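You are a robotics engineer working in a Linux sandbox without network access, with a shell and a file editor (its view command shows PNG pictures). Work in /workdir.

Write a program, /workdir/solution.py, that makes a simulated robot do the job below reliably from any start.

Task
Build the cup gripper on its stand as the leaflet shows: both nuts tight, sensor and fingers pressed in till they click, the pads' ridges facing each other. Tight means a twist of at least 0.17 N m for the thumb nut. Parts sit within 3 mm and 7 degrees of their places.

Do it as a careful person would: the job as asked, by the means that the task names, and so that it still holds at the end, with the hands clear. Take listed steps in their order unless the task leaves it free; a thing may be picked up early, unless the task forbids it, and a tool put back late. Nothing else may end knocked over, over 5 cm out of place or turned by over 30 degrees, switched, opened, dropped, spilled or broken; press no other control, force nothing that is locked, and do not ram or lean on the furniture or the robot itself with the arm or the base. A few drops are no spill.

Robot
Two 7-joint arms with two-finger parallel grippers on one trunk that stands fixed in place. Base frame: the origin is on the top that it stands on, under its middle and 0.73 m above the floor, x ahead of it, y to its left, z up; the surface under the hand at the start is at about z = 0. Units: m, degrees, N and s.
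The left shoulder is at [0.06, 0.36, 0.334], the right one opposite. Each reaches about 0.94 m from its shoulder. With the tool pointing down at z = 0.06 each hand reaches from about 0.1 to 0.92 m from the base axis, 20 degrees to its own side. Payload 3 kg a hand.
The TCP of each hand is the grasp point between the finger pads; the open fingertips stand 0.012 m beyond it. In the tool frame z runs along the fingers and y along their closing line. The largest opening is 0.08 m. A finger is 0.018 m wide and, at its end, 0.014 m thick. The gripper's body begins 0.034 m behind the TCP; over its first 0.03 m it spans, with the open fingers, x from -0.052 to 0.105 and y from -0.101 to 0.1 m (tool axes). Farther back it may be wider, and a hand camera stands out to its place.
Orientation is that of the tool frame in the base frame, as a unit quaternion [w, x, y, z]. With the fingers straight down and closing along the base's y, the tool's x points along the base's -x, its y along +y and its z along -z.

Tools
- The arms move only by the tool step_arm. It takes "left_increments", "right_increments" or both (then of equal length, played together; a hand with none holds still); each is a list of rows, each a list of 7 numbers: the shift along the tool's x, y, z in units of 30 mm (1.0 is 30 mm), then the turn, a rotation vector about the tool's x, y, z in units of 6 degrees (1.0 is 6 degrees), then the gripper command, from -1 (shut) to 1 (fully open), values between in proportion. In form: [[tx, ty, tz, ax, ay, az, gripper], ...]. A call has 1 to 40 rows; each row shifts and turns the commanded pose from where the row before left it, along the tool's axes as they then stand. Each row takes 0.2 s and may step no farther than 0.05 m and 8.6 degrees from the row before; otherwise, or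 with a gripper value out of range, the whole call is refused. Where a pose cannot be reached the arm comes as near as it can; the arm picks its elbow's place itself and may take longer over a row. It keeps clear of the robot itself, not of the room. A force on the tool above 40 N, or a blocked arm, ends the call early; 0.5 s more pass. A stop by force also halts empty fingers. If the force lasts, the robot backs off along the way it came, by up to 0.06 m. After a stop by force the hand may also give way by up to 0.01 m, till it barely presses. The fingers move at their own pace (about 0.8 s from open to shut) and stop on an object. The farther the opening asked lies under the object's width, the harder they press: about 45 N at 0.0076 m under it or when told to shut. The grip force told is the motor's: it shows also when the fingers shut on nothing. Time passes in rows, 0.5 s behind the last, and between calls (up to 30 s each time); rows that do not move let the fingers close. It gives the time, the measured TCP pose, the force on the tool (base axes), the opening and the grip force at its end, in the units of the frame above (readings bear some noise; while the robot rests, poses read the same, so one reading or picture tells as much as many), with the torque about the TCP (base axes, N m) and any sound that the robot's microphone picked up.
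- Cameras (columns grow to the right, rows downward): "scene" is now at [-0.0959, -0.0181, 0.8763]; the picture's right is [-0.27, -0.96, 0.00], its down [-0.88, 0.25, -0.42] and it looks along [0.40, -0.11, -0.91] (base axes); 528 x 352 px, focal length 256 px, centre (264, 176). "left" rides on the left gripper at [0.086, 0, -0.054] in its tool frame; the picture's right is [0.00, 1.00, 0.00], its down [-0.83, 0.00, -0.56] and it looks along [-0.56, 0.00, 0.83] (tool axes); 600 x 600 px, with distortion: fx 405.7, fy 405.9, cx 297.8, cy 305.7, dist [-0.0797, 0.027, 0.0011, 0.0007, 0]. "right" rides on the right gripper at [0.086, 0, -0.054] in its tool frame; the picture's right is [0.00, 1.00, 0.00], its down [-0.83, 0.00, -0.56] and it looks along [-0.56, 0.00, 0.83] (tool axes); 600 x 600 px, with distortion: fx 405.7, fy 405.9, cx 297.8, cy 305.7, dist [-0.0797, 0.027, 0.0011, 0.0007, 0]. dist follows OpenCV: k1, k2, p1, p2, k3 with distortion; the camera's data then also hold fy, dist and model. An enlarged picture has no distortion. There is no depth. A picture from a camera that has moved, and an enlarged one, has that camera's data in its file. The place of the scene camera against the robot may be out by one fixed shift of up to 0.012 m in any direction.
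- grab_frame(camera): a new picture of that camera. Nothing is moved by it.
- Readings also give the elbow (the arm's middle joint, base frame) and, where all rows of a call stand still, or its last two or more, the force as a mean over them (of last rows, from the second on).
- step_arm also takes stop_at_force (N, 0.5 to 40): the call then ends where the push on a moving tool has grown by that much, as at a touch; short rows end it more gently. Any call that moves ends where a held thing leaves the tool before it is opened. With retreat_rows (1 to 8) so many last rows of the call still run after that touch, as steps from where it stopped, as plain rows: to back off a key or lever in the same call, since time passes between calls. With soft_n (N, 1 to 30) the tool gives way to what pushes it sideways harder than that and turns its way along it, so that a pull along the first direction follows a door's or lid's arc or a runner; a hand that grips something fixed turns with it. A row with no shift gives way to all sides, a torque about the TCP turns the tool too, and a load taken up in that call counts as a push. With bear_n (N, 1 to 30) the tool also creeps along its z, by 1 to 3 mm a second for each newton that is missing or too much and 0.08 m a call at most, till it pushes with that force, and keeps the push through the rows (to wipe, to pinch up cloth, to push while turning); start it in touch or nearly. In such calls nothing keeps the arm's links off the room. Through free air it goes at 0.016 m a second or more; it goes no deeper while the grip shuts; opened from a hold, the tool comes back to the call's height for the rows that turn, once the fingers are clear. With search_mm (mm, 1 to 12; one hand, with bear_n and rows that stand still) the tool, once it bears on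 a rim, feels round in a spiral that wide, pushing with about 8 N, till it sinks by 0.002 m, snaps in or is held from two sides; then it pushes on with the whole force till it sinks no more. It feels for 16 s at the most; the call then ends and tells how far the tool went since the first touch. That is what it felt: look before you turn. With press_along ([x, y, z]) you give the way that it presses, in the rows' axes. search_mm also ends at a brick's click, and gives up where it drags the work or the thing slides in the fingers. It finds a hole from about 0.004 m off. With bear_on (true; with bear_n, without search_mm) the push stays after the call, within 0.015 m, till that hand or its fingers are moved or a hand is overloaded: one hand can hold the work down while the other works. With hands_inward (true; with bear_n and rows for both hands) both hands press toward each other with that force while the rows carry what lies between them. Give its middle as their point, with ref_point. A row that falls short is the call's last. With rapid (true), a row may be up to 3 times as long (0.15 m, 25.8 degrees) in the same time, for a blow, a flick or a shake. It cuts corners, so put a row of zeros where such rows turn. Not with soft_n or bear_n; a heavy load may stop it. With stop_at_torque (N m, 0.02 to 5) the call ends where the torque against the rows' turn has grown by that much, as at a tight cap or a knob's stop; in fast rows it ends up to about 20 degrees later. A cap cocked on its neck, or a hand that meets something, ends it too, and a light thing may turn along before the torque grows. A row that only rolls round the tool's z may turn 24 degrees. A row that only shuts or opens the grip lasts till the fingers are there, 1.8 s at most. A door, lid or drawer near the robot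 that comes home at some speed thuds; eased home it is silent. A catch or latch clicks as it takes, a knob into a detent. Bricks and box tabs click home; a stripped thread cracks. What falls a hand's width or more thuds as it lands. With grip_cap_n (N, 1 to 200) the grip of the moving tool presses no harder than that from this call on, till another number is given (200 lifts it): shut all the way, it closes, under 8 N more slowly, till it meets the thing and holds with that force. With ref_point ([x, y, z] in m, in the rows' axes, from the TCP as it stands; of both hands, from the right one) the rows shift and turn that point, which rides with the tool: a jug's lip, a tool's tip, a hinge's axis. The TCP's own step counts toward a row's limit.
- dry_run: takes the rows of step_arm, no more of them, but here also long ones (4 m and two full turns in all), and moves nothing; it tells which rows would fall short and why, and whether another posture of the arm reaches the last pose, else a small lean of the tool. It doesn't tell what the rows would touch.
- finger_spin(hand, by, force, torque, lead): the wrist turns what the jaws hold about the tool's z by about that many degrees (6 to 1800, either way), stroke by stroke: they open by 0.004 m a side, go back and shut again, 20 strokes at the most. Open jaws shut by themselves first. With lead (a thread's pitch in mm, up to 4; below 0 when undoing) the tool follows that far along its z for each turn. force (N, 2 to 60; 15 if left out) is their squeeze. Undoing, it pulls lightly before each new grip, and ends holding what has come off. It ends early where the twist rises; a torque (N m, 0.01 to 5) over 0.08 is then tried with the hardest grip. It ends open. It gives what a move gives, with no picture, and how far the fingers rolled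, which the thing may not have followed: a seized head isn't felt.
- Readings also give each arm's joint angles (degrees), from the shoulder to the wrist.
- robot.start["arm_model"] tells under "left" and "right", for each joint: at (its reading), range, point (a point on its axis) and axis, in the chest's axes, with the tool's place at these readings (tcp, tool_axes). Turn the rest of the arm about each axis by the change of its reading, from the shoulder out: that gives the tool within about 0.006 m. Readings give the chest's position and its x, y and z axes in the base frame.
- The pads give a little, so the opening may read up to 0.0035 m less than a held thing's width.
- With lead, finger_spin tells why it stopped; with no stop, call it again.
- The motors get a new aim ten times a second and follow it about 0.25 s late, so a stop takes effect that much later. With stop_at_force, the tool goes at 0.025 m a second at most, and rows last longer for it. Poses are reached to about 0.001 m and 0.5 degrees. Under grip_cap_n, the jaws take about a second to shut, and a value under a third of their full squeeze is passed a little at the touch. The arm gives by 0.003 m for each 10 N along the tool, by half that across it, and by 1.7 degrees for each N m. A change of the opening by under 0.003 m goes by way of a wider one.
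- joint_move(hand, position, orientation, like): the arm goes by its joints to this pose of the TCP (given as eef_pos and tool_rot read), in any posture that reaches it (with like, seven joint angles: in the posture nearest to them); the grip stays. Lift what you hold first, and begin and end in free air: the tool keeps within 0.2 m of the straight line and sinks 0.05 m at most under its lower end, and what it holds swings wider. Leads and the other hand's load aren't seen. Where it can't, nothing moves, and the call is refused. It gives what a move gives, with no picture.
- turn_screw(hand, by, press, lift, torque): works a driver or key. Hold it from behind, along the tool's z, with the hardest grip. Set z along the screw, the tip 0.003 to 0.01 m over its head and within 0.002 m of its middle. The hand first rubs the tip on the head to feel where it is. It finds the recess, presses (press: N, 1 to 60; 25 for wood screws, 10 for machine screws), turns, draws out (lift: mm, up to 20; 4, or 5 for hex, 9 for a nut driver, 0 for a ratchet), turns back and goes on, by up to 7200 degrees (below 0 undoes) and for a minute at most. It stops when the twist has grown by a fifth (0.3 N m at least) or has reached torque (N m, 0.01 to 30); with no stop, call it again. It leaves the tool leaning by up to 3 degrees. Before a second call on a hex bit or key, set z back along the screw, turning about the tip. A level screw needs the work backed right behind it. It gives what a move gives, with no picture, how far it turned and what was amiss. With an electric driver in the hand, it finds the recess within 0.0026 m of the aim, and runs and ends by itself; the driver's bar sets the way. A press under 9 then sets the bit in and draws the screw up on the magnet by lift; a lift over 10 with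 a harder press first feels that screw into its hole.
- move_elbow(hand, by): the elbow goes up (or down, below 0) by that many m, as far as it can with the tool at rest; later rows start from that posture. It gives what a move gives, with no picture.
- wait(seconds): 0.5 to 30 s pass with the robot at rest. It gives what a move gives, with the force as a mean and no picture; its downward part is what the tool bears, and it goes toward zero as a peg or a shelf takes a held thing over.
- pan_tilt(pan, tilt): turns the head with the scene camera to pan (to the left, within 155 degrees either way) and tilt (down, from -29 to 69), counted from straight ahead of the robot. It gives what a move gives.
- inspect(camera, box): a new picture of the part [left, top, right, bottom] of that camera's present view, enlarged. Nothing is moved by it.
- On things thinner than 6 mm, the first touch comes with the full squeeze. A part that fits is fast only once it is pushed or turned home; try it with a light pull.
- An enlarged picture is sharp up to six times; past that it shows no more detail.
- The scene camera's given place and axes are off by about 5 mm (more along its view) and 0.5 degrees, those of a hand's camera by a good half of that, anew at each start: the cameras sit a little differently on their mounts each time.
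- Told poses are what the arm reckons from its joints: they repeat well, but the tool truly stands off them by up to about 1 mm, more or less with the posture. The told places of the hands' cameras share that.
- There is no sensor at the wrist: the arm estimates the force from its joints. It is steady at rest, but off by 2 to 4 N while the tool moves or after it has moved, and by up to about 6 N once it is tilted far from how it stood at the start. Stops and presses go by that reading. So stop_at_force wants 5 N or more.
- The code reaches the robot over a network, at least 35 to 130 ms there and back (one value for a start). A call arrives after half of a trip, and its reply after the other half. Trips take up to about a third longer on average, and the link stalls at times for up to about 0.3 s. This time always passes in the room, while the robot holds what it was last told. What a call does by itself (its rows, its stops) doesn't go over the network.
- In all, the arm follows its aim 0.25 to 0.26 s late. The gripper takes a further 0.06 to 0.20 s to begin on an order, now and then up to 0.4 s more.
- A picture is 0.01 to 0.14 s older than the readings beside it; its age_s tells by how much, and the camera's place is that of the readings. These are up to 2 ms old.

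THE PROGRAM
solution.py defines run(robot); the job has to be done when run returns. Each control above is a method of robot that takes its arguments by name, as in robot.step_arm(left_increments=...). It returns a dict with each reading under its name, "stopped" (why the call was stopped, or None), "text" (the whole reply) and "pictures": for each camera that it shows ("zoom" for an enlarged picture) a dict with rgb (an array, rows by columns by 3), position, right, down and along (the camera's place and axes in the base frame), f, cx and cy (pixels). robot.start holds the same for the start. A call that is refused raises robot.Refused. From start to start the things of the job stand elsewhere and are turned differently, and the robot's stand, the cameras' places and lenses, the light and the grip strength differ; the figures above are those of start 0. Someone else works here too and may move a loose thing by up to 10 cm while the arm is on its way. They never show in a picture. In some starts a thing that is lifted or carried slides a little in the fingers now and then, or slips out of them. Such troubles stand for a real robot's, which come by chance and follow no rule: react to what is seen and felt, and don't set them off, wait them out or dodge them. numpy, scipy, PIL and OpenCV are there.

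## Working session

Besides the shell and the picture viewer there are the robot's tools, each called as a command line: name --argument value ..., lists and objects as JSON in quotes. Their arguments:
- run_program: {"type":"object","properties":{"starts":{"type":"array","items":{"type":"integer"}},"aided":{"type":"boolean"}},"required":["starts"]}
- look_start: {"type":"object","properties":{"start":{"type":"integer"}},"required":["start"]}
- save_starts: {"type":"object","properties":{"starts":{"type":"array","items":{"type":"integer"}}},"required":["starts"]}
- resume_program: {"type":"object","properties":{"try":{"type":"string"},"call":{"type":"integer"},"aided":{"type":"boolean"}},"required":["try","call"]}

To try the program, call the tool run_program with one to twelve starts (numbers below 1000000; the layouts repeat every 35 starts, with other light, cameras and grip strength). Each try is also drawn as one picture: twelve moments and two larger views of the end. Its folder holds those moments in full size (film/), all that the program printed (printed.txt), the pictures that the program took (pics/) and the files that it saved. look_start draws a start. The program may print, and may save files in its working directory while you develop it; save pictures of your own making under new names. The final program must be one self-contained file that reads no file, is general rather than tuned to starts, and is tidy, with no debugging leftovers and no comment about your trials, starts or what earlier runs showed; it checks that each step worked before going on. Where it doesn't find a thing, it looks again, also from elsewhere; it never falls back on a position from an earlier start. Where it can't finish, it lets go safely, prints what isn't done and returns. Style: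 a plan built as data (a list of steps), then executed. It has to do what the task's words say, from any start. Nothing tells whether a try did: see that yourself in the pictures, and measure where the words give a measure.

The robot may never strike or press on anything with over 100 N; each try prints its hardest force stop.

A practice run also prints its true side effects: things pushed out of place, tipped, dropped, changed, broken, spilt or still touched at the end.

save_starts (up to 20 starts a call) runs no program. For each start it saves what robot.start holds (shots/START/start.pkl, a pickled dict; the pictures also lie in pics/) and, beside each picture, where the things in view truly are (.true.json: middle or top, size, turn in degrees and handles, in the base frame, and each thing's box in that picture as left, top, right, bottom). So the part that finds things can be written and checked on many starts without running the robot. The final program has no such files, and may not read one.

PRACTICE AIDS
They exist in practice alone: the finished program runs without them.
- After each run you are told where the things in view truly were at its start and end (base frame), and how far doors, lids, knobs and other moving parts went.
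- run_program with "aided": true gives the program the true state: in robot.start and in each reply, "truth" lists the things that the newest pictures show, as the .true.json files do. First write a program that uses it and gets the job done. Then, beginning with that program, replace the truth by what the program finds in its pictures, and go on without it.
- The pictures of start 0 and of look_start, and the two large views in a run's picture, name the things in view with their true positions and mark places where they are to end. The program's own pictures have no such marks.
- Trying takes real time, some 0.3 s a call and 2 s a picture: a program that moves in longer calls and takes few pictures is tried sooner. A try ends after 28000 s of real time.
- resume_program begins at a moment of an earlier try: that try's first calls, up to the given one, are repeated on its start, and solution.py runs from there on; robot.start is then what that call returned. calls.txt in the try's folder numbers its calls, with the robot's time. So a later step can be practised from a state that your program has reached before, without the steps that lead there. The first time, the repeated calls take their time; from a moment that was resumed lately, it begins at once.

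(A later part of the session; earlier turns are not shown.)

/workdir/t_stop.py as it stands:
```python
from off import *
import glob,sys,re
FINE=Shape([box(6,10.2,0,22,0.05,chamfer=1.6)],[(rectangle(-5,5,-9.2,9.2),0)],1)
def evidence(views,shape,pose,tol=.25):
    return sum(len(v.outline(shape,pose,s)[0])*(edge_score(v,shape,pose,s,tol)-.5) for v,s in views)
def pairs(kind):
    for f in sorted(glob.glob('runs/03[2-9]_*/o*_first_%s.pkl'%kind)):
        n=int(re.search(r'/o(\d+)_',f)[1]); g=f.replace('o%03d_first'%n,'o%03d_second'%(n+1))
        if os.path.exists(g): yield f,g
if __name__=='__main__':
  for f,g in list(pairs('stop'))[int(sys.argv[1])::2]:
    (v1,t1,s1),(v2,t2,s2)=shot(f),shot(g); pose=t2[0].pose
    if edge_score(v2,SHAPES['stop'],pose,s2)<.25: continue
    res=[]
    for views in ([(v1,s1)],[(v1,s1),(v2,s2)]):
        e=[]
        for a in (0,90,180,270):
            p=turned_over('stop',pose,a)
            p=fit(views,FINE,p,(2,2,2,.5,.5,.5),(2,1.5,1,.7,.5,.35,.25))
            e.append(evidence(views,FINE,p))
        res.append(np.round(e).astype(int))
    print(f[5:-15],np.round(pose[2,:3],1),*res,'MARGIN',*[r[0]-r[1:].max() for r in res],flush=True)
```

```bash
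cd /workdir && cat src/72*
```

```text
# ----------------------------------------------- taking parts, putting them down

ATTEMPTS = 16
LONGEST_SLIP = 32.0


def gripped(view, screens, part, square, reach):
    """The part's pose once the jaws have shut. They set it `square`, but one that lay aslant may stay partly so."""
    shape, turnable, flat = part.shape, bool(period_of(part.kind, part.pose)), is_flat(part.pose)
    starts = [turned(square, shape, yaw) for yaw in (-3, -1.5, 0, 1.5, 3) if turnable or not yaw]
    starts += [square @ twist(share * offset(square, part.pose)) for share in (0.25, 0.5, 0.75, 1) if not flat]
    guesses = [pose for _, pose in search(view, shape, starts, FLAT, reach, 0.5, screens, 1 if flat else len(starts))]
    return max((fit([(view, screens)], shape, guess, leeway(square, 2, 0.1, 3 * turnable)) for guess in guesses),
               key=lambda pose: edge_score(view, shape, pose, screens), default=square)


def small_slip(view, screens, tool, load):
    """How the load has moved in the tool's frame, if it has moved but little; and how well the picture shows that."""
    shape = Group([(load.shape, load.pose @ load.bias)])
    pose = fit([(view, screens)], shape, tool, (1, 0.4, 1, 0.7, 2, 0.7), (1, 0.7, 0.5, 0.35, 0.35))
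    return inv(tool) @ pose, edge_score(view, shape, pose, screens)


def large_slip(view, screens, tool, load):
    """The same for a load that has sunk in the jaws, or turned about their closing line. Straight down is likeliest."""
    shape, poses = Group([(load.shape, load.pose @ load.bias)]), []
    for fall in np.linspace(0, LONGEST_SLIP - 6, 4):
        pitched = [lifted(tool, -fall) @ twist((0, 0, 0, 0, pitch, 0)) for pitch in np.arange(-30, 30.1, 2.5)]
        poses += [fit([(view, screens)], shape, guess, (3, 0.4, 3, 0.7, 5, 0.7))
                  for _, guess in search(view, shape, pitched, tool[:3, :3:2].T, 7.5, 0.75, screens)]

    def score(pose):
        return edge_score(view, shape, pose, screens) - 0.025 * gap(tool, pose) - 0.004 * abs(offset(tool, pose)[4])

    def evidence(pose):
        return len(view.outline(shape, pose, screens)[0]) ** 0.5 * (score(pose) - 0.3)

    best = max(poses, key=evidence, default=tool)
    return inv(tool) @ best, score(best)


class Handler(Surveyor):
    """Chooses grasps, takes parts, watches them in the jaws, and puts them down. `intent` is the grasp on its way."""

    def __init__(self, robot, steps):
        super().__init__(robot, steps)
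        self.intent, self.shut_in = None, []

    # ---- choosing

    def stage(self, load):
        """Where the load has to go next."""
        step = self.table.steps[load.kind]
        return step.via if load.tipped and step.via else step

    def is_intended(self, grasp):
        return self.intent is not None and grasp.arm is self.intent.arm and near(grasp.tool, self.intent.tool, 12, 10)

    def best_grasp(self, parts, sequel, tiers, but=(), more=()):
        """The cheapest grasp in the first tier that has one; or None.

        `sequel` tells what it costs to go on from a load. Things in `but` count as gone, those in `more` as there."""
        @functools.lru_cache
        def obstacles(arm, part, margins):
            return self.table.obstacles(arm, [part, *but], more, margins)

        for tier in tiers:
            options, rated = [grasp for part in parts for grasp in grasps(self.arms, part, tier)], {}
            for grasp in options:
                turn = norm(offset(grasp.arm.aim, grasp.tool)[3:])
                grasp.cost += turn / 30 + 20 * (grasp.arm is not self.active) + 50 * (not self.is_intended(grasp))
            for grasp in sorted(options, key=lambda grasp: grasp.cost):
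                if len(rated) == 8 or any(cost < grasp.cost + 5 for cost in rated.values()):
                    break
                around = obstacles(grasp.arm, grasp.part, tier.margins)
                cost = sequel(grasp, around)
                if cost < np.inf and grasp.works(around):
                    rated[grasp] = grasp.cost + cost
            if rated:
                return min(rated, key=rated.get)
        return None

    def useful_grasp(self, parts, tiers=TIERS[:len(TILTS)]):
        """A grasp with which a part can go straight to the stand, or else be turned the right way up; or None."""
        def fitting_cost(grasp, obstacles):
            load = grasp.load(grasp.tool)
            fitting = best_fitting(grasp.arm, load, self.stage(load), self.table, obstacles)
            return fitting.cost if fitting else np.inf

        def righting_cost(grasp, _):
            way = setting(grasp.load(grasp.tool))
            return 0 if way and posture(way[1].pose) > posture(grasp.part.pose) else np.inf

        return (self.best_grasp(parts, fitting_cost, tiers)
                or self.best_grasp([part for part in parts if posture(part.pose) < 1], righting_cost, tiers))

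    def any_grasp(self, parts, tiers=TIERS, but=(), more=()):
        """A grasp with which one of the parts can be moved; or None."""
        def setting_cost(grasp, _):
            return 0 if setting(grasp.load(grasp.tool)) else np.inf

        return self.best_grasp(parts, setting_cost, tiers, but, more)

    def clearing_grasp(self, part):
        """A grasp of a neighbour that is in the part's way; or None."""
        neighbours = {thing for thing in self.table.loose
                      if thing is not part and thing.kind in GRIPS and gap(thing.pose, part.pose) < 200}
        wanted, self.shut_in = self.any_grasp([part], but=neighbours), [part]

        def hinders(thing):
            return not wanted.works(self.table.obstacles(wanted.arm, {part} | neighbours - {thing}))

        return wanted and self.any_grasp(list(filter(hinders, neighbours)))

    # ---- picking

    def pick(self, choose):
        """Takes a part with the grasp that `choose` gives, which is asked again after each look. Gives the arm."""
        table, self.intent = self.table, None
        for _ in range(ATTEMPTS):
            grasp = choose()
            if grasp is None:
                break
            arm, part = grasp.arm, grasp.part
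            if self.is_intended(grasp):
                self.take(grasp)
                return arm
            trace("grasp", arm.name, listing([part]), describe(grasp.tool), grasp.skew, grasp.opening, round(grasp.cost))  # dev
            with contextlib.suppress(NoWay):
                self.intent, count = None, min(len(table.of_kind(part.kind)), table.expected[part.kind])
                self.travel(arm, backed(grasp.tool, STAND_OFF), grasp.opening, grasp.tool)
                self.look_round(arm)
                if len(table.of_kind(part.kind)) < count:
                    raise Setback(f"the {part.kind} is no longer where it was", part)
                self.intent = grasp
        for arm in self.arms:
            arm.shunned.clear()
        raise NoWay("no way to take the part was found")

    def take(self, grasp):
        """Comes down on the part from where the hand waits, shuts the jaws on it, and lifts it."""
        arm, part = grasp.arm, grasp.part
        self.table.loose.remove(part)
        others = [thing.solid for thing in self.table.loose if thing.score > 0.35 and gap(thing.pose, part.pose) < 150]
        self.close_in(grasp, others)
        arm.set_opening(0)
        if part.kind == "stop" and grasp.grip.for_fitting and arm.width > grasp.grip.width + 0.5:
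            on_edge = grounded(part.shape, turned_over(part.kind, part.pose, 90))
            self.table.loose.append(Thing(part.kind, on_edge, EXAMINED))
            raise Setback("the stop is too wide between the fingers, so it stands on its edge")
        view, screens = arm.look(part.corners, 8), self.table.screens(arm) + others
        load = grasp.load(arm.pose)
        pose = arm.pose @ load.pose  # dev
        held = gripped(view, screens, part, arm.pose @ load.pose, 2 + abs(grasp.skew) / 4)
        show("held", view, [Thing(part.kind, held)], screens)  # dev
        arm.load, load.pose, load.score = load, inv(arm.pose) @ held, edge_score(view, part.shape, held, screens)
        load.bias = inv(load.pose) @ small_slip(view, screens, arm.pose, load)[0] @ load.pose
        trace("  took", "shut", offset(pose, held), "w", round(arm.width, 1), "bias", offset(np.eye(4), load.bias), round(load.score, 2))  # dev
        path = way_out(arm.aim, part)
        if not (arm.still_holds() and arm.move(path[0], stride=5, stop_at_force=25) and arm.move(path[-1], stride=20)):
            arm.shunned.append(grasp.tool)
            raise Setback(f"the {part.kind} did not come up")
        self.check_load(arm)

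    def close_in(self, grasp, others):
        """Brings the open jaws round the part, and makes its pose exact from a picture above it and one at it."""
        arm, part = grasp.arm, grasp.part
        turnable = bool(period_of(part.kind, part.pose))
        spread = leeway(part.pose, 4, 1, 6 * turnable)
        first = arm.look(part.corners, 12), self.table.screens(arm) + others
        seen = pin_down(first[0], part.kind, part.pose, first[1], 4, (-4, -2, 0, 2, 4) if turnable else (0,))
        show("first", first[0], [seen], first[1])  # dev
        doubtful = seen.score < (LIKELY if part.score == EXAMINED else 0.5)
        if doubtful and edge_score(first[0], *seen.solid, first[1]) < 0.72:
            raise Setback(f"the {part.kind} is not as it seemed", part)
        part.pose, arm.opening = fit([first], part.shape, seen.pose, spread), grasp.opening
        if is_reversed(first[0], part, first[1]):
            self.table.loose.append(Thing(part.kind, turned_over(part.kind, part.pose), EXAMINED))
            raise Setback(f"the {part.kind} lies the other way round")
        tool = grasp.grip.tool(part, grasp.yaw + grasp.skew, grasp.tilt)
        arrived = (tool is not None and arm.move(backed(tool, 50)) and arm.move(backed(tool, 6), stop_at_force=12)
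                   and arm.move(tool, stride=2, stop_at_force=10))
        if not arrived:
            arm.shunned.append(grasp.tool)
            raise Setback(f"the fingers did not get round the {part.kind}", part)
        second = arm.look(part.corners), self.table.screens(arm) + others
        before = part.pose  # dev
        part.pose = fit([first, second], part.shape, part.pose, spread)
        show("second", second[0], [part], second[1])  # dev
        trace("  close", round(seen.score, 2), offset(before, part.pose), round(edge_score(second[0], *part.solid, second[1]), 2))  # dev
        if edge_score(second[0], *part.solid, second[1]) < 0.25:
            raise Setback(f"the {part.kind} is not between the fingers", part)

    @staticmethod
    def check_grip(arm):
        if not arm.still_holds():
            raise Setback(f"the {arm.load.kind} slipped out")

    def check_load(self, arm, view=None):
        """Looks whether the part is still in the jaws, and where it has slid to."""
        self.check_grip(arm)
        load, corners = arm.load, arm.load.seen_from(arm.pose).corners
        screens = arm.screens()[:1] + [thing.solid for thing in self.table.assembly]
        view = view or arm.look(np.vstack([corners, corners - (0, 0, LONGEST_SLIP)]))
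        slip, score = small_slip(view, screens, arm.pose, load)
        trace("  load", offset(np.eye(4), slip), round(score, 2))  # dev
        if score < 0.9 * load.score:
            far, far_score = large_slip(view, screens, arm.pose, load)
            trace("  load far" if far_score > score + 0.1 else "  # far", offset(np.eye(4), far), round(far_score, 2))  # dev
            if far_score > score + 0.1:
                slip, score = far, far_score
        if score > 0.5 * load.score and not near(level(), slip, 0.5, 1):
            load.pose = slip @ load.pose
        show("load", view, [load.seen_from(arm.pose)], screens[:1])  # dev

    # ---- putting down

    def free_places(self, arm, tool, part):
        """Frames on the table, the best first, in which the arm can set down its load with the tool at that pose.

        They lie well apart, and leave room round the stand and round a part that is `shut_in`."""
        obstacles = self.table.obstacles(arm)
        taken = [(pose, 200) for pose in [self.table.stand] + [t.pose for t in self.table.loose if t in self.shut_in]]
        space = cKDTree(obstacles.points[:, :2]).query(PLACES)[0] - part.shape.radius
        outlying = np.maximum(abs(PLACES[:, 1]) - 240, 0) + np.maximum(300 - PLACES[:, 0], 0)
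        costs = norm(PLACES - arm.aim[:2, 3], axis=1) - 5 * np.minimum(space, 70) + 1.5 * outlying
        for i in np.argsort(costs):
            spot = level(*PLACES[i])
            if space[i] < 15 - part.shape.radius / 3 or any(gap(spot, pose) < apart for pose, apart in taken):
                continue
            for yaw in sorted(range(-150, 181, 30), key=abs):
                place = spot @ level(yaw=yaw_of(arm.aim @ POINTING_DOWN) + yaw)
                path = [place @ tool] + way_out(place @ tool, part)
                if (strain(arm, obstacles, path[0], path[-1]) < 30
                        and obstacles.room(part.seen_from(place).solid) >= PLENTY
                        and all(obstacles.hand_room(pose, arm.load.grip.width + 14) > 5 for pose in path)):
                    taken.append((place, 100))
                    yield place

    def handy_place(self, arm, tool, part):
        """A free place from which the part can go on toward the stand; failing that, any free place."""
        self.intent = None
        some, all_places = itertools.tee(itertools.islice(self.free_places(arm, tool, part), 60))
        tiers = TIERS[:len(TILTS)] if is_tipped(part.pose) else [Tier((0,))]
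        return next(itertools.chain((place for place in some if self.useful_grasp([part.seen_from(place)], tiers)),
                                    all_places), None)

    def put_down(self, arm):
        """Leaves the load at a free place on the table, as nearly upright as can be."""
        load = arm.load
        self.check_load(arm)
        for _ in range(4):
            way = setting(load)
            place = self.handy_place(arm, *way) if way else None
            if place is None:
                break
            tool, part, held = place @ way[0], way[1].seen_from(place), load.pose
            trace("  put", listing([part]), part.pose[2], describe(tool))  # dev
            with contextlib.suppress(NoWay):
                self.travel(arm, way_out(tool, part)[-1], onward=tool)
                self.look_round(arm)
                self.check_load(arm)
                if near(held, load.pose, 1.5, 3) and self.set_down(arm, tool, part):
                    self.table.loose.append(part)
                    return
        raise Setback(f"no place was found for the {load.kind}")

    def set_down(self, arm, tool, part):
        """Lowers the load till it touches the table, and lets go. Tells whether it did."""
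        path, obstacles = way_out(tool, part), self.table.obstacles(arm)
        if obstacles.hand_room(path[0], arm.load.grip.width + 10, arm.load) < 1:
            return False
        if arm.move(*path[:0:-1], stride=20) and arm.move(path[0], stop_at_force=12):
            arm.move(lifted(tool, -1), stride=1, stop_at_force=6)
        self.check_grip(arm)
        if abs(arm.pose[2, 3] - tool[2, 3]) > 12:
            arm.shunned.append(tool)
            arm.move(*path[1:], stride=20)
            return False
        self.let_go(arm, 10)
        return True

    @staticmethod
    def let_go(arm, slack=RELEASE):
        arm.set_opening(max(arm.load.grip.width, arm.width) + slack)
        arm.load = None
        arm.back_off()
```

```bash
cd /workdir && cat src/20* src/30* && cat t_stop2.py t_cov.py off.py
```

```text
# ------------------------------------------------------------------- parts

EDGE_CONTRAST = 0.06
PLATE = 8.0
PEDESTAL = 28.0
ROD = 20.0
ROD_TIP = 115.0
THREAD_PITCH = 1.0


def rod_holes(radius, z):
    return [(circle(radius, x, corners=20), z) for x in (-ROD, ROD)]


def rounded(half_x, half_y, radius):
    arc = circle(radius, corners=16)
    return np.vstack([np.roll(arc, -4 * i, axis=0)[:5] + (sx * (half_x - radius), sy * (half_y - radius))
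                      for i, (sx, sy) in enumerate(((1, 1), (-1, 1), (-1, -1), (1, -1)))])


def teeth(count, outline, bottom, top):
    return [Prism(outline @ rotation((0, 0, 360 * i / count))[:2, :2], bottom, top) for i in range(count)]


SHAPES = dict(
    stand=Shape([box(69.7, 54.7, 0, PLATE, 0.9), Cylinder(24, PLATE, 20), Cylinder(31, 20, PEDESTAL, 0.8)]
                + [Cylinder(2.85, PEDESTAL, ROD_TIP, 1, x) for x in (-ROD, ROD)],
                [(circle(4.15, x, y, 16), 8.8) for x in (-58, 58) for y in (-43, 43)], 3),
    disc=Shape([Cylinder(29, 0.3, 11.7)], rod_holes(3.55, 11.7)),
    ring=Shape([Cylinder(29, 0.3, 9.8)], rod_holes(3.55, 9.8) + [(circle(11.05), 9.8)]),
    motor=Shape([Cylinder(29, 0.3, 29.8), Cylinder(3, 29.8, 48, 1)], rod_holes(3.5, 29.8)),
    rail=Shape([box(82, 26, 0, 8)] + [box(83, 3.1, 8, 19, 1.3, y=y) for y in (-22.9, 22.9)]
               + [box(2, 19.8, 8, 19, 1.3, x) for x in (-81, 81)] + [box(4.2, 8.1, 8, 18.1, x=x) for x in (-28.9, 28.9)]
               + [box(6.3, 4.6, 8, 19, 1.3, x, y) for x in (-72.7, 72.7) for y in (-15.2, 15.2)],
               rod_holes(3.5, 8) + [(circle(3.5, corners=20), 8)], 3),
    pinion=Shape([Cylinder(8.1, 0, 10, 0.4)] + teeth(16, rectangle(7.5, 9.1, -0.68, 0.68), 0.4, 9.5),
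                 [(circle(3.2, corners=20), 9.2), (circle(4, corners=20), 10)], 1.5),
    slide=Shape([box(12, 19.2, 0, 22, 1.5, chamfer=0.8), Prism(rectangle(12, 80.2, -19.2, -9.3), 0, 9.6, chamfer=0.3)],
                [(rectangle(-5.25, 5.25, -11.25, 11.25), 22)]),
    stop=Shape([box(6, 10.2, 0, 22, 0.1, chamfer=1.6)], spacing=1.5),
    cover=Shape([Prism(rounded(32, 26, 3), 0, 10)], rod_holes(3.7, 10) + [(circle(5, corners=20), 10)]),
    nut=Shape([Cylinder(7, 0, 4.4), Cylinder(11.55, 4.4, 16, 0.4, chamfer=1)],
              [(circle(3.7, corners=20), z) for z in (0, 16)], 1.5),
    sensor=Shape([Cylinder(4.3, 0, 7.5, chamfer=1), Cylinder(7, 7.5, 31, 1)], [(circle(4, corners=20), 31)], 1.5),
    finger=Shape([box(4, 10, 0, 14), box(6.9, 14, 14, 30, 0.5, chamfer=1), box(4, 11, 30, 72, 1.2)]),
    pad=Shape([box(8.5, 15.5, 0, 34, 0.5, chamfer=1),
               Prism([(8.5, 3), (15, 12.5), (15, 15.5), (8.5, 15.5)], 0, 34),
               Prism([(8.5, -3), (8.5, -15.5), (15, -15.5), (15, -12.5)], 0, 34)],
              [(rectangle(-4.7, 4.7, -11.7, 11.7), 0)], 1.5),
    holder=Shape([box(85, 28, 0, 12, 0.5)] + [box(8, 14.5, 12, 24, 0.8, x) for x in (-62, 62)]
                 + [Cylinder(8, 12, 18)], spacing=4),
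    leaflet=Shape([Prism([(-96, 0), (96, 0), (0, 265)], -210, 210)], spacing=8),
    notebook=Shape([box(77, 105, 0, 13)], spacing=6),
)
PAD_MOUTH = Shape([box(4.7, 11.7, -0.1, 0)], spacing=1.5)


def trunk(left_shoulder, right_shoulder):
    """The robot's mast and the feet and shoulders of its arms. A shoulder is slim on the side that its arm works on."""
    solids = [Prism(circle(60, -18, 0, 12), 0, 120), box(45, 26, 120, 600, x=-15)]
    for y, radius in ((360, left_shoulder), (-360, right_shoulder)):
        solids += [box(85, 98, 0, 60, x=-15, y=y), Prism(circle(76, 60, y, 12), 0, 190),
                   Prism(circle(radius, 60, y, 12), 190, 420)]
    return Shape(solids, spacing=12)


TRUNK = dict(left=trunk(80, 125), right=trunk(125, 80))
# ------------------------------------------------------------------ vision

def sample(image, pixels):
    """The image at sub-pixel places; zero outside of it."""
    flat = pixels.reshape(-1, 2).astype(np.float32)
    padded = np.zeros((-(-len(flat) // 1024) * 1024 or 1024, 2), np.float32)
    padded[:len(flat)] = flat
    values = cv2.remap(image, padded.reshape(-1, 1024, 2), None, cv2.INTER_LINEAR)
    return values.reshape(len(padded), -1)[:len(flat)].reshape(pixels.shape[:-1] + image.shape[2:])


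class View:
    """An enlarged picture (free of distortion) and the frame of the camera that took it."""

    def __init__(self, picture, pose):
        self.rgb, self.pose = picture["rgb"], pose
        self.f, self.centre = picture["f"], np.array([picture["cx"], picture["cy"]]) - 0.5
        self.size = np.array(self.rgb.shape[1::-1])
        self.cache = {}

    @property
    def eye(self):
        return self.pose[:3, 3]

    def project(self, points):
        local = (points - self.eye) @ self.pose[:3, :3]
        return self.centre + self.f * local[..., :2] / np.maximum(local[..., 2:], 1.0)

    def on_level(self, pixels, z):
        rays = np.c_[(pixels - self.centre) / self.f, np.ones(len(pixels))] @ self.pose[:3, :3].T
        return self.eye + rays * ((z - self.eye[2]) / np.minimum(rays[:, 2], -0.05))[:, None]

    def inside(self, pixels, margin=3):
        return np.all((pixels >= margin) & (pixels < self.size - 1 - margin), axis=-1)

    def scale(self, point):
        """Pixels to the millimetre at that point."""
        return self.f / max((point - self.eye) @ self.pose[:3, 2], 1.0)

    def tones(self, blur):
        """Logarithmic brightness, redness and blueness."""
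        if ("tones", blur) not in self.cache:
            red, green, blue = cv2.split(np.log(cv2.GaussianBlur(self.rgb.astype(np.float32), (0, 0), blur) + 10))
            self.cache["tones", blur] = cv2.merge([(red + green + blue) / 3, red - green, blue - green])
        return self.cache["tones", blur]

    def tensor(self, blur):
        """Products of the colour gradient, scaled so that a step of one gives about one."""
        if ("tensor", blur) not in self.cache:
            tones = self.tones(blur) * np.float32([1, 2, 1.5]) * (2.5 * np.hypot(blur, 0.9) / 8)
            gx, gy = cv2.Sobel(tones, -1, 1, 0), cv2.Sobel(tones, -1, 0, 1)
            self.cache["tensor", blur] = cv2.merge([np.sum(g, axis=2) for g in (gx * gx, gx * gy, gy * gy)])
        return self.cache["tensor", blur]

    def edge_map(self, blur):
        """Saturated edge strength, with the doubled angle of the edge's normal."""
        if ("edges", blur) not in self.cache:
            xx, xy, yy = cv2.split(self.tensor(blur))
            self.cache["edges", blur] = cv2.merge([xx - yy, 2 * xy]) / (xx + yy + EDGE_CONTRAST ** 2)[..., None]
        return self.cache["edges", blur]

    def outline(self, shape, pose, screens=()):
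        """The shape's edges that show here: their points (shape's frame), pixels and normals."""
        points, tangents = shape.edges(apply(inv(pose), self.eye))
        world = apply(pose, points)
        pixels = self.project(world)
        way = unit(self.project(apply(pose, points + 0.1 * tangents)) - pixels)
        keep = self.inside(pixels) & ~hidden(world, self.eye, screens)
        return points[keep], pixels[keep], np.c_[way[:, 1], -way[:, 0]][keep]

    def support(self, pixels, normals, blur):
        """How well edges at these pixels are borne out, from -1 to 1."""
        doubled = np.stack([normals[:, 0] ** 2 - normals[:, 1] ** 2, 2 * normals[:, 0] * normals[:, 1]], axis=-1)
        return np.sum(sample(self.edge_map(blur), pixels) * doubled, axis=-1)

    def nearest_edges(self, pixels, normals, reach):
        """For each pixel the way along its normal to the best edge within reach, and that edge's weight."""
        steps = np.arange(-np.ceil(reach) - 1, np.ceil(reach) + 1.1, 0.5)
        xx, xy, yy = np.moveaxis(sample(self.tensor(1.2), pixels[:, None] + normals[:, None] * steps[:, None]), 2, 0)
        nx, ny = normals[:, :1], normals[:, 1:]
        across = np.maximum(xx * nx * nx + 2 * xy * nx * ny + yy * ny * ny, 0)
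        strength = np.sqrt(across)
        before, here, after = strength[:, :-2], strength[:, 1:-1], strength[:, 2:]
        trust = (across / (xx + yy + EDGE_CONTRAST ** 2))[:, 1:-1] ** 2 * ((here >= before) & (here > after))
        merit = trust * np.sqrt(here) * np.exp(-(steps[1:-1] / reach) ** 2)
        best = np.arange(len(pixels)), merit.argmax(axis=1)
        bend = np.minimum(before[best] - 2 * here[best] + after[best], -1e-9)
        return steps[1:-1][best[1]] + np.clip(0.25 * (before[best] - after[best]) / bend, -0.5, 0.5), trust[best]


def edge_score(view, shape, pose, screens=(), tolerance=0.4):
    """The share of the shape's edges that the picture shows within the tolerance."""
    _, pixels, normals = view.outline(shape, pose, screens)
    if len(pixels) < 20:
        return 0.0
    reach = max(1.0, tolerance * view.scale(apply(pose, shape.middle)))
    way, trust = view.nearest_edges(pixels, normals, reach)
    return float(np.mean(np.sqrt(trust) * (abs(way) <= reach)))


def search(view, shape, poses, ways, reach, step, screens=(), keep=4):
    """Shifts each pose over a grid along two directions; gives the best (score, pose) pairs."""
    ticks = np.arange(-reach, reach + step / 2, step)
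    shifts = np.stack(np.meshgrid(ticks, ticks), axis=-1).reshape(-1, 2) @ np.asarray(ways, float)
    blur = max(1.0, round(0.6 * step * view.scale(apply(poses[0], shape.middle)) * 2) / 2)
    found = []
    for pose in poses:
        points, _, normals = view.outline(shape, pose, screens)
        if len(points) >= 20:
            some = slice(None, None, 1 + len(points) // 220)
            pixels = view.project(apply(pose, points[some]) + shifts[:, None])
            scores = view.support(pixels, normals[some], blur).mean(axis=1)
            found.append((float(scores.max()), frame(shifts[scores.argmax()]) @ pose))
    return sorted(found, key=lambda each: -each[0])[:keep]


def edge_equations(view, shape, pose, screens, reach):
    """Weighted linear equations for small twists of the shape and of the camera."""
    points, pixels, normals = view.outline(shape, pose, screens)
    if len(points) < 10:
        return np.zeros((0, 6)), np.zeros((0, 6)), np.zeros(0)
    reach = max(1.5, reach * view.scale(apply(pose, shape.middle)))
    way, trust = view.nearest_edges(pixels, normals, reach)
    trust = np.sqrt(trust / (1 + (2.5 * way / reach) ** 2)) * 2 / reach
    local = apply(inv(view.pose) @ pose, points)
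    slope = np.c_[normals, -np.sum(normals * local[:, :2], axis=1) / local[:, 2]] * view.f / local[:, 2:]
    own = slope @ view.pose[:3, :3].T @ pose[:3, :3]
    of_shape = np.c_[own, np.radians(np.cross(points, own))]
    of_camera = -np.c_[slope, np.radians(np.cross(local, slope))]
    return of_shape * trust[:, None], of_camera * trust[:, None], way * trust


def fit(views, shape, pose, spread, reaches=(1.5, 1.0, 0.7, 0.5, 0.35, 0.35)):
    """Moves the pose till its edges meet those in the (view, screens) pairs.

    `spread` tells how far each of the six freedoms of the shape's frame may be off."""
    start, stiffness = pose, 1 / np.maximum(spread, 1e-4)
    for reach in reaches:
        parts = [edge_equations(view, shape, pose, screens, reach) for view, screens in views]
        rows = np.vstack([0.3 * part[0] for part in parts] + [np.diag(stiffness)])
        values = np.concatenate([0.3 * part[2] for part in parts] + [stiffness * offset(pose, start)])
        pose = pose @ twist(np.linalg.lstsq(rows, values, rcond=None)[0])
    return pose


def fit_along(views, shape, pose, spread, travel):
    """Fits a shape that may have gone as far as `travel` along its x. Gives its pose and how well it shows."""
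    def score(guess):
        return np.mean([edge_score(view, shape, guess, screens) for view, screens in views])

    def best(starts):
        return max((fit(views, shape, start, spread, (1, 0.7, 0.5, 0.35, 0.35)) for start in starts), key=score)

    found = best(pose @ level(x) for x in np.arange(-travel, travel + 0.1))
    if travel and score(found) < 0.6:
        found = best(pose @ level(offset(pose, found)[0], y) for y in (-1, 0, 1))
    return found, score(found)
from t_stop import *
def crease(view,pose,screens):
    pts,px,nm=view.outline(FINE,pose,screens); sc=view.scale(apply(pose,FINE.middle))
    depth=lambda mask: sample(cv2.distanceTransform(np.uint8(mask),cv2.DIST_L2,3),px)/sc
    hull=np.zeros(view.rgb.shape[:2],np.uint8); P=np.vstack([at_height(rectangle(-5,5,-9.2,9.2),0),at_height(rectangle(-6,6,-10.2,10.2),1.6),at_height(rectangle(-6,6,-10.2,10.2),22)])
    cv2.fillConvexPoly(hull,cv2.convexHull(np.int32(view.project(apply(pose,P)))),1)
    keep=(pts[:,2]<1.7)&(depth(hull)>.6)
    way,trust=view.nearest_edges(px,nm,.3*sc)
    s=np.sqrt(trust)*(depth(likeness(view,LOOKS['stop'])>.5)>.4)
    return s[keep]
if __name__=='__main__':
  for f,g in list(pairs('stop'))[int(sys.argv[1])::2]:
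    (v1,t1,s1),(v2,t2,s2)=shot(f),shot(g); pose=t2[0].pose
    if edge_score(v2,SHAPES['stop'],pose,s2)<.25: continue
    res=[]
    for views in ([(v1,s1)],[(v2,s2)]):
        e=[]
        for a in (0,90,180,270):
            p=turned_over('stop',pose,a)
            p=fit(views,FINE,p,(2,2,2,.5,.5,.5),(2,1.5,1,.7,.5,.35,.25))
            s=crease(views[0][0],p,views[0][1]); e.append(np.sum(s)/max(len(s),20))
        res.append(np.round(e,2))
    print(f[5:-15],np.round(pose[2,:3],1),*res,'MAX',*[r[1:].max() for r in res],flush=True)
from off import *
import glob,sys
def rect(view,pose,half=(30,9),px=20,z=10):
    xs=np.arange(-half[0],half[0],1/px); ys=np.arange(-half[1],half[1],1/px)
    X,Y=np.meshgrid(xs,ys); P=apply(pose,np.c_[X.ravel(),Y.ravel(),np.full(X.size,z)])
    uv=view.project(P).astype(np.float32).reshape(*X.shape,2)
    return uv
tiles=[]
for f in sys.argv[1:]:
    p=pickle.load(open(f,'rb'))[0]; img=cv2.imdecode(p['jpg'],1)
    v,th,sc=shot(f); uv=rect(v,th[0].pose,px=13)
    t=cv2.remap(img,uv[...,0],uv[...,1],cv2.INTER_CUBIC); cv2.putText(t,f[5:],(4,14),0,.5,(255,255,0),1); tiles.append(t[...,::-1])
while len(tiles)%2: tiles.append(tiles[0]*0)
cv2.imwrite('/tmp/m.png',np.vstack([np.hstack(tiles[i:i+2]) for i in range(0,len(tiles),2)]))
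# offline access to a checkpoint: b=state(run,call)
import os,types,pickle
os.chdir('/tmp'); src=open('/workdir/lib.py').read()+open('/workdir/devhook.py').read(); exec(src); os.chdir('/workdir')
def state(run_,call):
    DEV['resume']=(run_,call); return restore(types.SimpleNamespace(start=None,Refused=ValueError))
def shot(path):
    p,pose,things,sc=pickle.load(open(path,'rb')); p['rgb']=cv2.imdecode(p['jpg'],1)
    return View(p,pose),[Thing(k,P) for k,P in things],[(SHAPES[k] if k in SHAPES else TRUNK['left'] if k=='trunk' else jaws(round(-k)),P) for k,P in sc]
```

```bash
cd /workdir && cat src/75* src/80*
```

```text
# ---------------------------------------------------------------- building

TIGHT = 0.17
STROKE = 55.0
RUN_DOWN = 16
NUT_OPENING = 28.0
STAND_DOUBT = (0.6, 0.6, 0.25, 0.08, 0.08, 0.2)
TROUBLES = Setback, ValueError, cv2.error
NUDGES = [(0, 0), (0.9, 0), (-0.9, 0), (0, 0.9), (0, -0.9)]


class Builder(Handler):
    """Fits the parts and fastens them. `holds` tells by kind and side with which arm and pose a part was let go."""

    def __init__(self, robot, steps):
        super().__init__(robot, steps)
        self.holds = collections.defaultdict(dict)

    # ---- looking at the stand

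    def refit_stand(self, arm, views):
        table = self.table
        runners = [thing.solid for thing in table.assembly if RUNS[thing.kind]]
        table.stand = fit([(view, screens + runners) for view, screens in views], table.firm, arm.stand, STAND_DOUBT)

    def sight_built(self, part, views):
        """The pose in the base frame at which a built part shows now, and how well."""
        table = self.table
        others = [thing.seen_from(table.stand).solid for thing in table.built if thing is not part]
        expected = table.stand @ (part.seat if RUNS[part.kind] else part.pose)
        pose, score = fit_along([(view, screens + others) for view, screens in views], part.shape, expected,
                                (0.7, 0.7, 0, 0, 0, 0.7), RUNS[part.kind])
        trace("  sight", part.kind, describe(table.stand, 2), "off seat", offset(table.stand @ part.seat, pose)[[0, 1, 5]], round(score, 2))  # dev
        show("hover", views[-1][0], [Thing(part.kind, pose)], views[-1][1] + others)  # dev
        table.note_run(part, inv(table.stand) @ pose)
        return pose, score

    # ---- fitting

    def go_beside(self, arm, step, seat):
        """Takes the load to where the camera can look past it at the stand."""
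        above = lifted(self.table.stand @ seat, step.entry + 30) @ inv(arm.load.pose)
        asides = [frame(way * self.table.stand[:3, 1]) @ above for way in (-step.aside, step.aside)]
        obstacles = self.table.obstacles(arm)
        for pose in sorted(asides, key=lambda pose: strain(arm, obstacles, pose)):
            with contextlib.suppress(NoWay):
                return self.travel(arm, pose, onward=above)
        return self.travel(arm, above)

    def aim_at(self, arm, step, seat):
        """Brings the load over the seat. Gives the seat's pose as the camera shows it; None if the load has slid."""
        table, load, held = self.table, arm.load, arm.load.pose
        self.go_beside(arm, step, seat)
        self.check_load(arm)
        if not near(held, load.pose, 1.5, 3):
            return None
        views = [(arm.look(apply(table.stand, table.firm.corners)), arm.screens())]
        self.refit_stand(arm, views)
        show("aside", views[0][0], table.assembly, views[0][1])  # dev
        hover = lifted(table.stand @ seat, step.entry + 6) @ inv(load.pose)
        if not (arm.move(lifted(hover, 24), lifted(hover, 10)) and arm.move(hover, stride=4, stop_at_force=12)):
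            raise Setback(f"the {step.kind} did not get over its seat")
        corners = np.vstack([apply(table.stand @ seat, load.shape.corners), load.seen_from(arm.pose).corners])
        view = arm.look(corners, 12)
        self.check_load(arm, view)
        if not near(held, load.pose, 1.5, 3):
            arm.move(lifted(hover, 24), stride=10)
            return None
        views.append((view, arm.screens()))
        self.refit_stand(arm, views)
        base = min((thing for thing in table.built if thing.kind == step.onto), key=lambda thing: gap(thing.seat, seat))
        return self.sight_built(base, views)[0] @ inv(base.seat) @ seat

    def lower(self, arm, step, seat, drop):
        """Lowers the load into the seat, till it is `drop` above it. Tells whether it got there."""
        tool, enough = seat @ inv(arm.load.pose), drop + step.snap + 1.8
        arm.clicked = False
        if not arm.settle(lifted(tool, step.entry + 2)):
            return arm.clicked
        aim = lifted(arm.aim, -step.entry - 2)
        if arm.move(lifted(aim, max(step.entry - 5, drop + 0.3)), stride=1.5, stop_at_force=14):
            trace("  entered", arm.pose[:3, 3] - tool[:3, 3], arm.force)  # dev
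            if step.entry - 5 > drop:
                arm.move(lifted(aim, drop + 0.3), stride=4 if step.entry > 25 else 1.5, stop_at_force=14)
        trace("  lowered", arm.pose[:3, 3] - tool[:3, 3], arm.force)  # dev
        if arm.still_holds() and arm.pose[2, 3] - tool[2, 3] > max(step.entry - 3, enough):
            arm.bear_down(10, search_mm=3)
            trace("  searched", arm.pose[:3, 3] - tool[:3, 3], arm.force)  # dev
        return arm.still_holds() and arm.pose[2, 3] - tool[2, 3] < enough

    def fit_load(self, arm, step):
        """Fits the load and lets go of it. Gives its seat, or None where it cannot be fitted as it is held."""
        table, nudges = self.table, list(NUDGES)
        for _ in range(ATTEMPTS):
            fitting = best_fitting(arm, arm.load, step, table, table.obstacles(arm))
            if fitting is None or not nudges:
                break
            trace("  fitting", describe(fitting.seat), fitting.drop, round(fitting.cost))  # dev
            with contextlib.suppress(NoWay):
                seat = self.aim_at(arm, step, fitting.seat)
                if seat is None:
                    continue
                seat = frame((*table.stand[:2, :2] @ nudges.pop(0), 0)) @ seat
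                if self.lower(arm, step, seat, fitting.drop):
                    checkpoint(self, "lowered", locals())  # dev
                    if step.fasten:
                        step.fasten(self, arm, seat)
                    self.holds[step.kind][fitting.seat[0, 3] > 0] = arm, arm.aim
                    self.let_go(arm)
                    return fitting.seat
                self.check_grip(arm)
                fail_fast("not lowered")  # dev
                if not arm.move(lifted(seat, step.entry + 15) @ inv(arm.load.pose), stride=5, stop_at_force=25):
                    raise Setback(f"the {step.kind} is stuck")
        return None

    def verify(self, arm, step, seat):
        """Looks whether the part sits in its seat, if need be from other sides too, and if so counts it as built."""
        table, shape = self.table, SHAPES[step.kind]
        view = arm.look(apply(table.stand @ seat, shape.corners), 35)
        self.refit_stand(arm, [(view, arm.screens() + [(shape, table.stand @ seat)])])
        screens = arm.screens() + [thing.solid for thing in table.assembly]
        pose, score = fit_along([(view, screens)], shape, table.stand @ seat,
                                (1, 1, 0.7, 0.5, 0.5, 2 if LOOKS[step.kind].period > 90 else 0), RUNS[step.kind])
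        trace("  seat", offset(table.stand @ seat, pose), round(score, 2), "stand", describe(table.stand, 2))  # dev
        show("seat", view, [Thing(step.kind, pose)], screens)  # dev
        if score > step.shows and is_seated(step.kind, table.stand @ seat, pose):
            table.add_built(step.kind, seat, inv(table.stand) @ pose)
        else:
            print(f"{step.name}: the {step.kind} does not show in its seat")
            fail_fast("not in seat")  # dev
            self.account_for(Thing(step.kind, table.stand @ seat), fastened=True)

    # ---- fastening

    @staticmethod
    def stroke(arm, centre):
        """Grips the nut anew and turns it clockwise. Once it is tight, the fingers slip on it."""
        if arm.set_opening(NUT_OPENING) and arm.roll(centre, -STROKE) and arm.set_opening(0):
            if arm.width < NUT_OPENING - 9:
                raise Setback("the nut is not between the fingers")
            arm.roll(lifted(centre, -1), STROKE)

    def tighten(self, arm, centre):
        """Turns the nut till it takes a twist well above what is asked, and once more. Tells if it was slack."""
        for tried in range(6):
            self.stroke(arm, centre)
            if arm.set_opening(NUT_OPENING) and arm.roll(centre, 0) and arm.feels_twist(1.3 * TIGHT):
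                self.stroke(arm, centre)
                arm.set_opening(NUT_OPENING)
                arm.roll(centre, 0)
                return tried > 0
        raise Setback("the nut does not get tight")

    def screw_down(self, arm, seat):
        centre = GRIPS["nut"][0].tool(Thing("nut", seat), yaw_of(inv(seat) @ arm.aim @ POINTING_DOWN), 0)
        arm.roll(arm.aim, STROKE)
        for _ in range(RUN_DOWN):
            self.stroke(arm, centre)
        self.tighten(arm, centre)

    def come_back(self, arm, tool, opening):
        """Brings the open jaws round a part that they have fitted."""
        self.travel(arm, backed(tool, 50), opening)
        if not (arm.move(backed(tool, 30), stride=10) and arm.move(tool, stride=4, stop_at_force=12)):
            raise Setback("the fingers met something on the way to the stand")

    def retighten(self):
        """A nut that is turned down eases the other one, so they are tried by turns till one was not slack."""
        nuts = list(self.holds["nut"].values())

        def turn():
            arm, centre = nuts[0]
            self.come_back(arm, centre, NUT_OPENING + 4)
            nuts[:] = nuts[::-1] if self.tighten(arm, centre) else []
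            arm.back_off()

        for _ in range(6):
            self.attempt("checking the nuts", turn)
            if not nuts:
                return
        raise Setback("the nuts do not both stay tight")

    def press_home(self, arm, _):
        arm.bear_down(8)
        self.check_grip(arm)

    def click_home(self, arm, _):
        for force in (10, 18, 28):
            if not arm.clicked:
                self.check_grip(arm)
                arm.bear_down(force)
        if not arm.clicked:
            raise Setback(f"the {arm.load.kind} did not click")

    # ---- setting the slides

    def pad_runs(self):
        """Looks across the rail. Gives, by side, how far each pad stands off its place along it."""
        table, arm = self.table, self.active or self.arms[0]
        across = wrap(yaw_of(table.stand) + 90 - arm.chain.bearing(table.stand), 180)
        for turn, tilt in itertools.product((0, -25, 25), (10, 30)):
            with contextlib.suppress(NoWay):
                self.travel(arm, arm.vantage(apply(table.stand, (0, 0, 140)), across + turn, tilt, 230), FULL_OPENING)
                views = [(arm.look(np.vstack([thing.corners for thing in table.assembly])), arm.screens())]
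                self.refit_stand(arm, views)
                pads = [thing for thing in table.built if thing.kind == "pad"]
                if all(self.sight_built(pad, views)[1] > 0.4 for pad in pads):
                    return {pad.seat[0, 3] > 0: pad.pose[0, 3] - pad.seat[0, 3] for pad in pads}
        raise Setback("the pads do not show on the fingers")

    def shift_pad(self, side, distance):
        """Takes hold of a pad and moves it along the rail, with its finger and its slide."""
        (arm, tool), opening = self.holds["pad"][side], GRIPS["pad"][0].width + 10
        self.come_back(arm, tool, opening)
        arm.set_opening(0)
        arm.move(frame(distance * self.table.stand[:3, 0]) @ arm.aim, stride=1, stop_at_force=15)
        trace("  shifted", round(distance, 1), (inv(self.table.stand) @ arm.pose - inv(self.table.stand) @ tool)[:3, 3], arm.force)  # dev
        arm.set_opening(opening)
        arm.back_off()

    def set_slides(self):
        """The work may have made a slide creep along the rail. If so, it is put back."""
        for allowed in (1.3, 1.3, 1.5, 1.7, 2.0, 2.3):
            checkpoint(self, "slides")  # dev
            side, creep = max(self.pad_runs().items(), key=lambda item: abs(item[1]))
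            if abs(creep) < allowed:
                return
            self.attempt("setting the slides", lambda: self.shift_pad(side, -creep))
        raise Setback("a slide does not stay in its place")

    # ---- setbacks

    def account_for(self, stray, fastened=False):
        """Looks for a stray part. It counts as built if it sits in its seat as it should, and else as loose."""
        table, step = self.table, self.table.steps[stray.kind]
        part = self.track_down(stray)
        if part is None:
            return
        pose, period = inv(table.stand) @ part.pose, LOOKS[part.kind].period
        for seat in table.open_seats(step) if fastened or not step.fasten else ():
            yaw = yaw_of(inv(seat) @ pose)
            seat = seat @ level(yaw=min(step.turns, key=lambda turn: abs(wrap(turn - yaw))) if period > 90 else yaw)
            if is_seated(part.kind, seat, pose):
                table.add_built(part.kind, seat, pose)
                return
        table.merge([part], table.loose)

    def recover(self, stray):
        """Brings the working hand into free air after a setback, and looks for a part that has gone astray."""
        arm = self.active
        low = arm is not None and arm.aim[2, 3] < 200
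        if arm and arm.load:
            if not arm.still_holds() or low and not arm.move(lifted(arm.aim, 45), stride=5, stop_at_force=20):
                stray = arm.load.seen_from(arm.pose)
                self.let_go(arm)
        elif low:
            arm.set_opening(max(arm.opening, arm.width + RELEASE * (arm.opening == 0)))
            here, behind = (self.table.obstacles(arm).hand_room(backed(arm.aim, way), arm.width) for way in (0, 50))
            if behind >= min(here, 0):
                arm.back_off()
        if stray:
            self.account_for(stray)

    def attempt(self, name, action):
        """Does the action; after a setback, or a picture that could not be made sense of, gets ready for a new try."""
        try:
            action()
        except TROUBLES as trouble:
            print(f"{name}: {trouble}")
            fail_fast(trouble)  # dev
            with contextlib.suppress(*TROUBLES):
                self.recover(getattr(trouble, "stray", None))

    # ---- the steps of the plan

    def hand_with(self, choose):
        """The arm that holds a part; if none does, one is picked first."""
        return self.active if self.active and self.active.load else self.pick(choose)

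    def advance(self, step):
        """Fetches a part of the step and fits it; or else moves it, or what is in its way, to a better place.

        Parts that cannot be taken as they seem to lie are forgotten, so that they are sought anew."""
        def choose():
            parts = self.table.of_kind(step.kind)[:self.table.expected[step.kind]]
            return (self.useful_grasp(parts) or self.any_grasp(parts)
                    or next(filter(None, map(self.clearing_grasp, parts)), None)
                    or self.any_grasp(parts, GRAZING_TIERS))

        try:
            arm = self.hand_with(choose)
        except NoWay:
            self.table.loose = [thing for thing in self.table.loose if thing.kind != step.kind]
            raise
        stage = self.stage(arm.load)
        seat = self.fit_load(arm, stage) if stage.kind == step.kind else None
        if seat is None:
            self.put_down(arm)
        elif stage is step:
            self.verify(arm, step, seat)
        else:
            self.table.loose.append(Thing(step.kind, self.table.stand @ seat, EXAMINED))

    def add_parts(self, step):
        table, searches = self.table, [LOOKOUTS, MORE_LOOKOUTS] * 3
        for arm in self.arms:
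            arm.shunned.clear()
        for _ in range(ATTEMPTS * len(step.seats)):
            if not table.open_seats(step):
                return
            checkpoint(self, step.kind)  # dev
            if table.of_kind(step.kind) or self.active and self.active.load:
                self.attempt(step.name, lambda: self.advance(step))
            elif searches:
                self.attempt(step.name, lambda: self.search_table([step.kind], searches.pop(0)))
            else:
                raise Setback(f"no {step.kind} is to be seen")
        if table.open_seats(step):
            raise Setback("it did not work in many attempts")

    def will_be_shut_in(self, part):
        """Whether the part gets harder to take once the parts before it are on the stand."""
        table = self.table
        earlier = list(itertools.takewhile(lambda kind: kind != part.kind, table.steps))
        more = [Thing(kind, table.stand @ seat) for kind in earlier for seat in table.open_seats(table.steps[kind])]
        gone = [thing for thing in table.loose if thing.kind in earlier]
        tier = next((tier for tier in TIERS if self.any_grasp([part], [tier], gone)), None)
        return tier is not None and not self.any_grasp([part], [tier], gone, more)

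    def make_room(self):
        """Moves parts that lie close to the stand away while they can still be reached."""
        table = self.table

        def choose():
            return self.any_grasp([thing for thing in table.loose if thing.kind in GRIPS and thing.kind != "finger"
                                   and gap(thing.pose, table.stand) < 190 and self.will_be_shut_in(thing)])

        for _ in range(ATTEMPTS):
            if not (self.active and self.active.load or choose()):
                return
            checkpoint(self, "room")  # dev
            self.attempt("making room", lambda: self.put_down(self.hand_with(choose)))

    def withdraw(self):
        """Leaves what is still held on the table, and takes the hand away."""
        for _ in range(3):
            if self.active and self.active.load:
                self.attempt("letting go", lambda: self.put_down(self.active))
        for _ in range(2):
            self.attempt("withdrawing", self.park)
# -------------------------------------------------------------------- plan

@dataclass(frozen=True)
class Step:
    """One picture of the leaflet.

    seats:  where its parts go, in the stand's frame (x along the rods)
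    onto:   the part that guides them in
    entry:  how far above its seat a part meets that guide
    drop:   how far it may slide down by itself, where the hand cannot follow
    snap:   the last bit of the way, which takes `fasten`
    turns:  the turns in the seat that make no difference
    lean:   how far from upright the hand may be
    aside:  how far to the side the part is held to look past it
    shows:  the least share of its edges that a picture of the seated part bears out
    rolls:  the turns of the hand that must be within reach
    via:    where a part that lies on its side is stood up first"""
    name: str
    kind: str
    seats: list
    onto: str
    entry: float
    drop: float = 2
    snap: float = 0
    fasten: object = None
    turns: tuple = (0, 180)
    lean: float = 26
    aside: float = 55
    shows: float = 0.55
    rolls: tuple = ()
    via: object = None

    def carry_out(self, builder):
        builder.add_parts(self)


@dataclass(frozen=True)
class Chore:
    """Work between the pictures of the leaflet."""
    name: str
    carry_out: object


def pair(x, z):
    return [level(-x, 0, z), level(x, 0, z, 180)]


LOOSELY = Step("standing the sensor up in its hole", "sensor", [level(z=102.3)], "cover", entry=6.7, drop=6, lean=50)
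PLAN = [
    Chore("looking over the table", Builder.survey),
    Chore("making room round the stand", Builder.make_room),
    Step("adapter disc", "disc", [level(z=28)], "stand", entry=87, drop=50, lean=14),
    Step("light ring", "ring", [level(z=40)], "stand", entry=75, drop=38, lean=14),
    Step("motor block", "motor", [level(z=50)], "stand", entry=65, drop=12),
    Chore("making room under the rail", Builder.make_room),
    Step("rail housing", "rail", [level(z=80)], "stand", entry=35, aside=85, shows=0.3),
    Step("pinion", "pinion", [level(z=88)], "motor", entry=10, drop=8, lean=14, shows=0.35),
    Step("toothed slides", "slide", pair(50, 88), "rail", entry=11, turns=(0,)),
    Step("end stops", "stop", pair(72.5, 88), "rail", entry=11),
    Step("cover plate", "cover", [level(z=99)], "stand", entry=16, aside=75),
    Step("thumb nuts", "nut", pair(ROD, 109), "stand", entry=6, snap=3.6, lean=3,
         fasten=Builder.screw_down, rolls=(-STROKE, STROKE)),
    Chore("checking the nuts", Builder.retighten),
    Step("cup sensor", "sensor", [level(z=100.5)], "cover", entry=8.5, snap=2, lean=40,
         fasten=Builder.click_home, via=LOOSELY),
    Step("fingers", "finger", pair(50, 95.7), "slide", entry=15, snap=2, lean=47, fasten=Builder.click_home),
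    Step("cup pads", "pad", pair(50, 137.5), "finger", entry=30, snap=3, turns=(0,), fasten=Builder.press_home),
    Chore("setting the slides", Builder.set_slides),
]


def run(robot):
    builder = Builder(robot, [step for step in PLAN if isinstance(step, Step)])
    builder = resumed(robot) or builder  # dev
    for done, step in enumerate(PLAN):
        if done < DEV["step"]: continue  # dev
        DEV["step"] = done  # dev
        try:
            step.carry_out(builder)
        except (*TROUBLES, robot.Refused) as trouble:
            fail_fast(trouble)  # dev
            print(f"Stopped at {step.name}: {trouble}. Not done: {', '.join(rest.name for rest in PLAN[done:])}.")
            break
    else:
        print("The cup gripper is built.")
    builder.withdraw()
```

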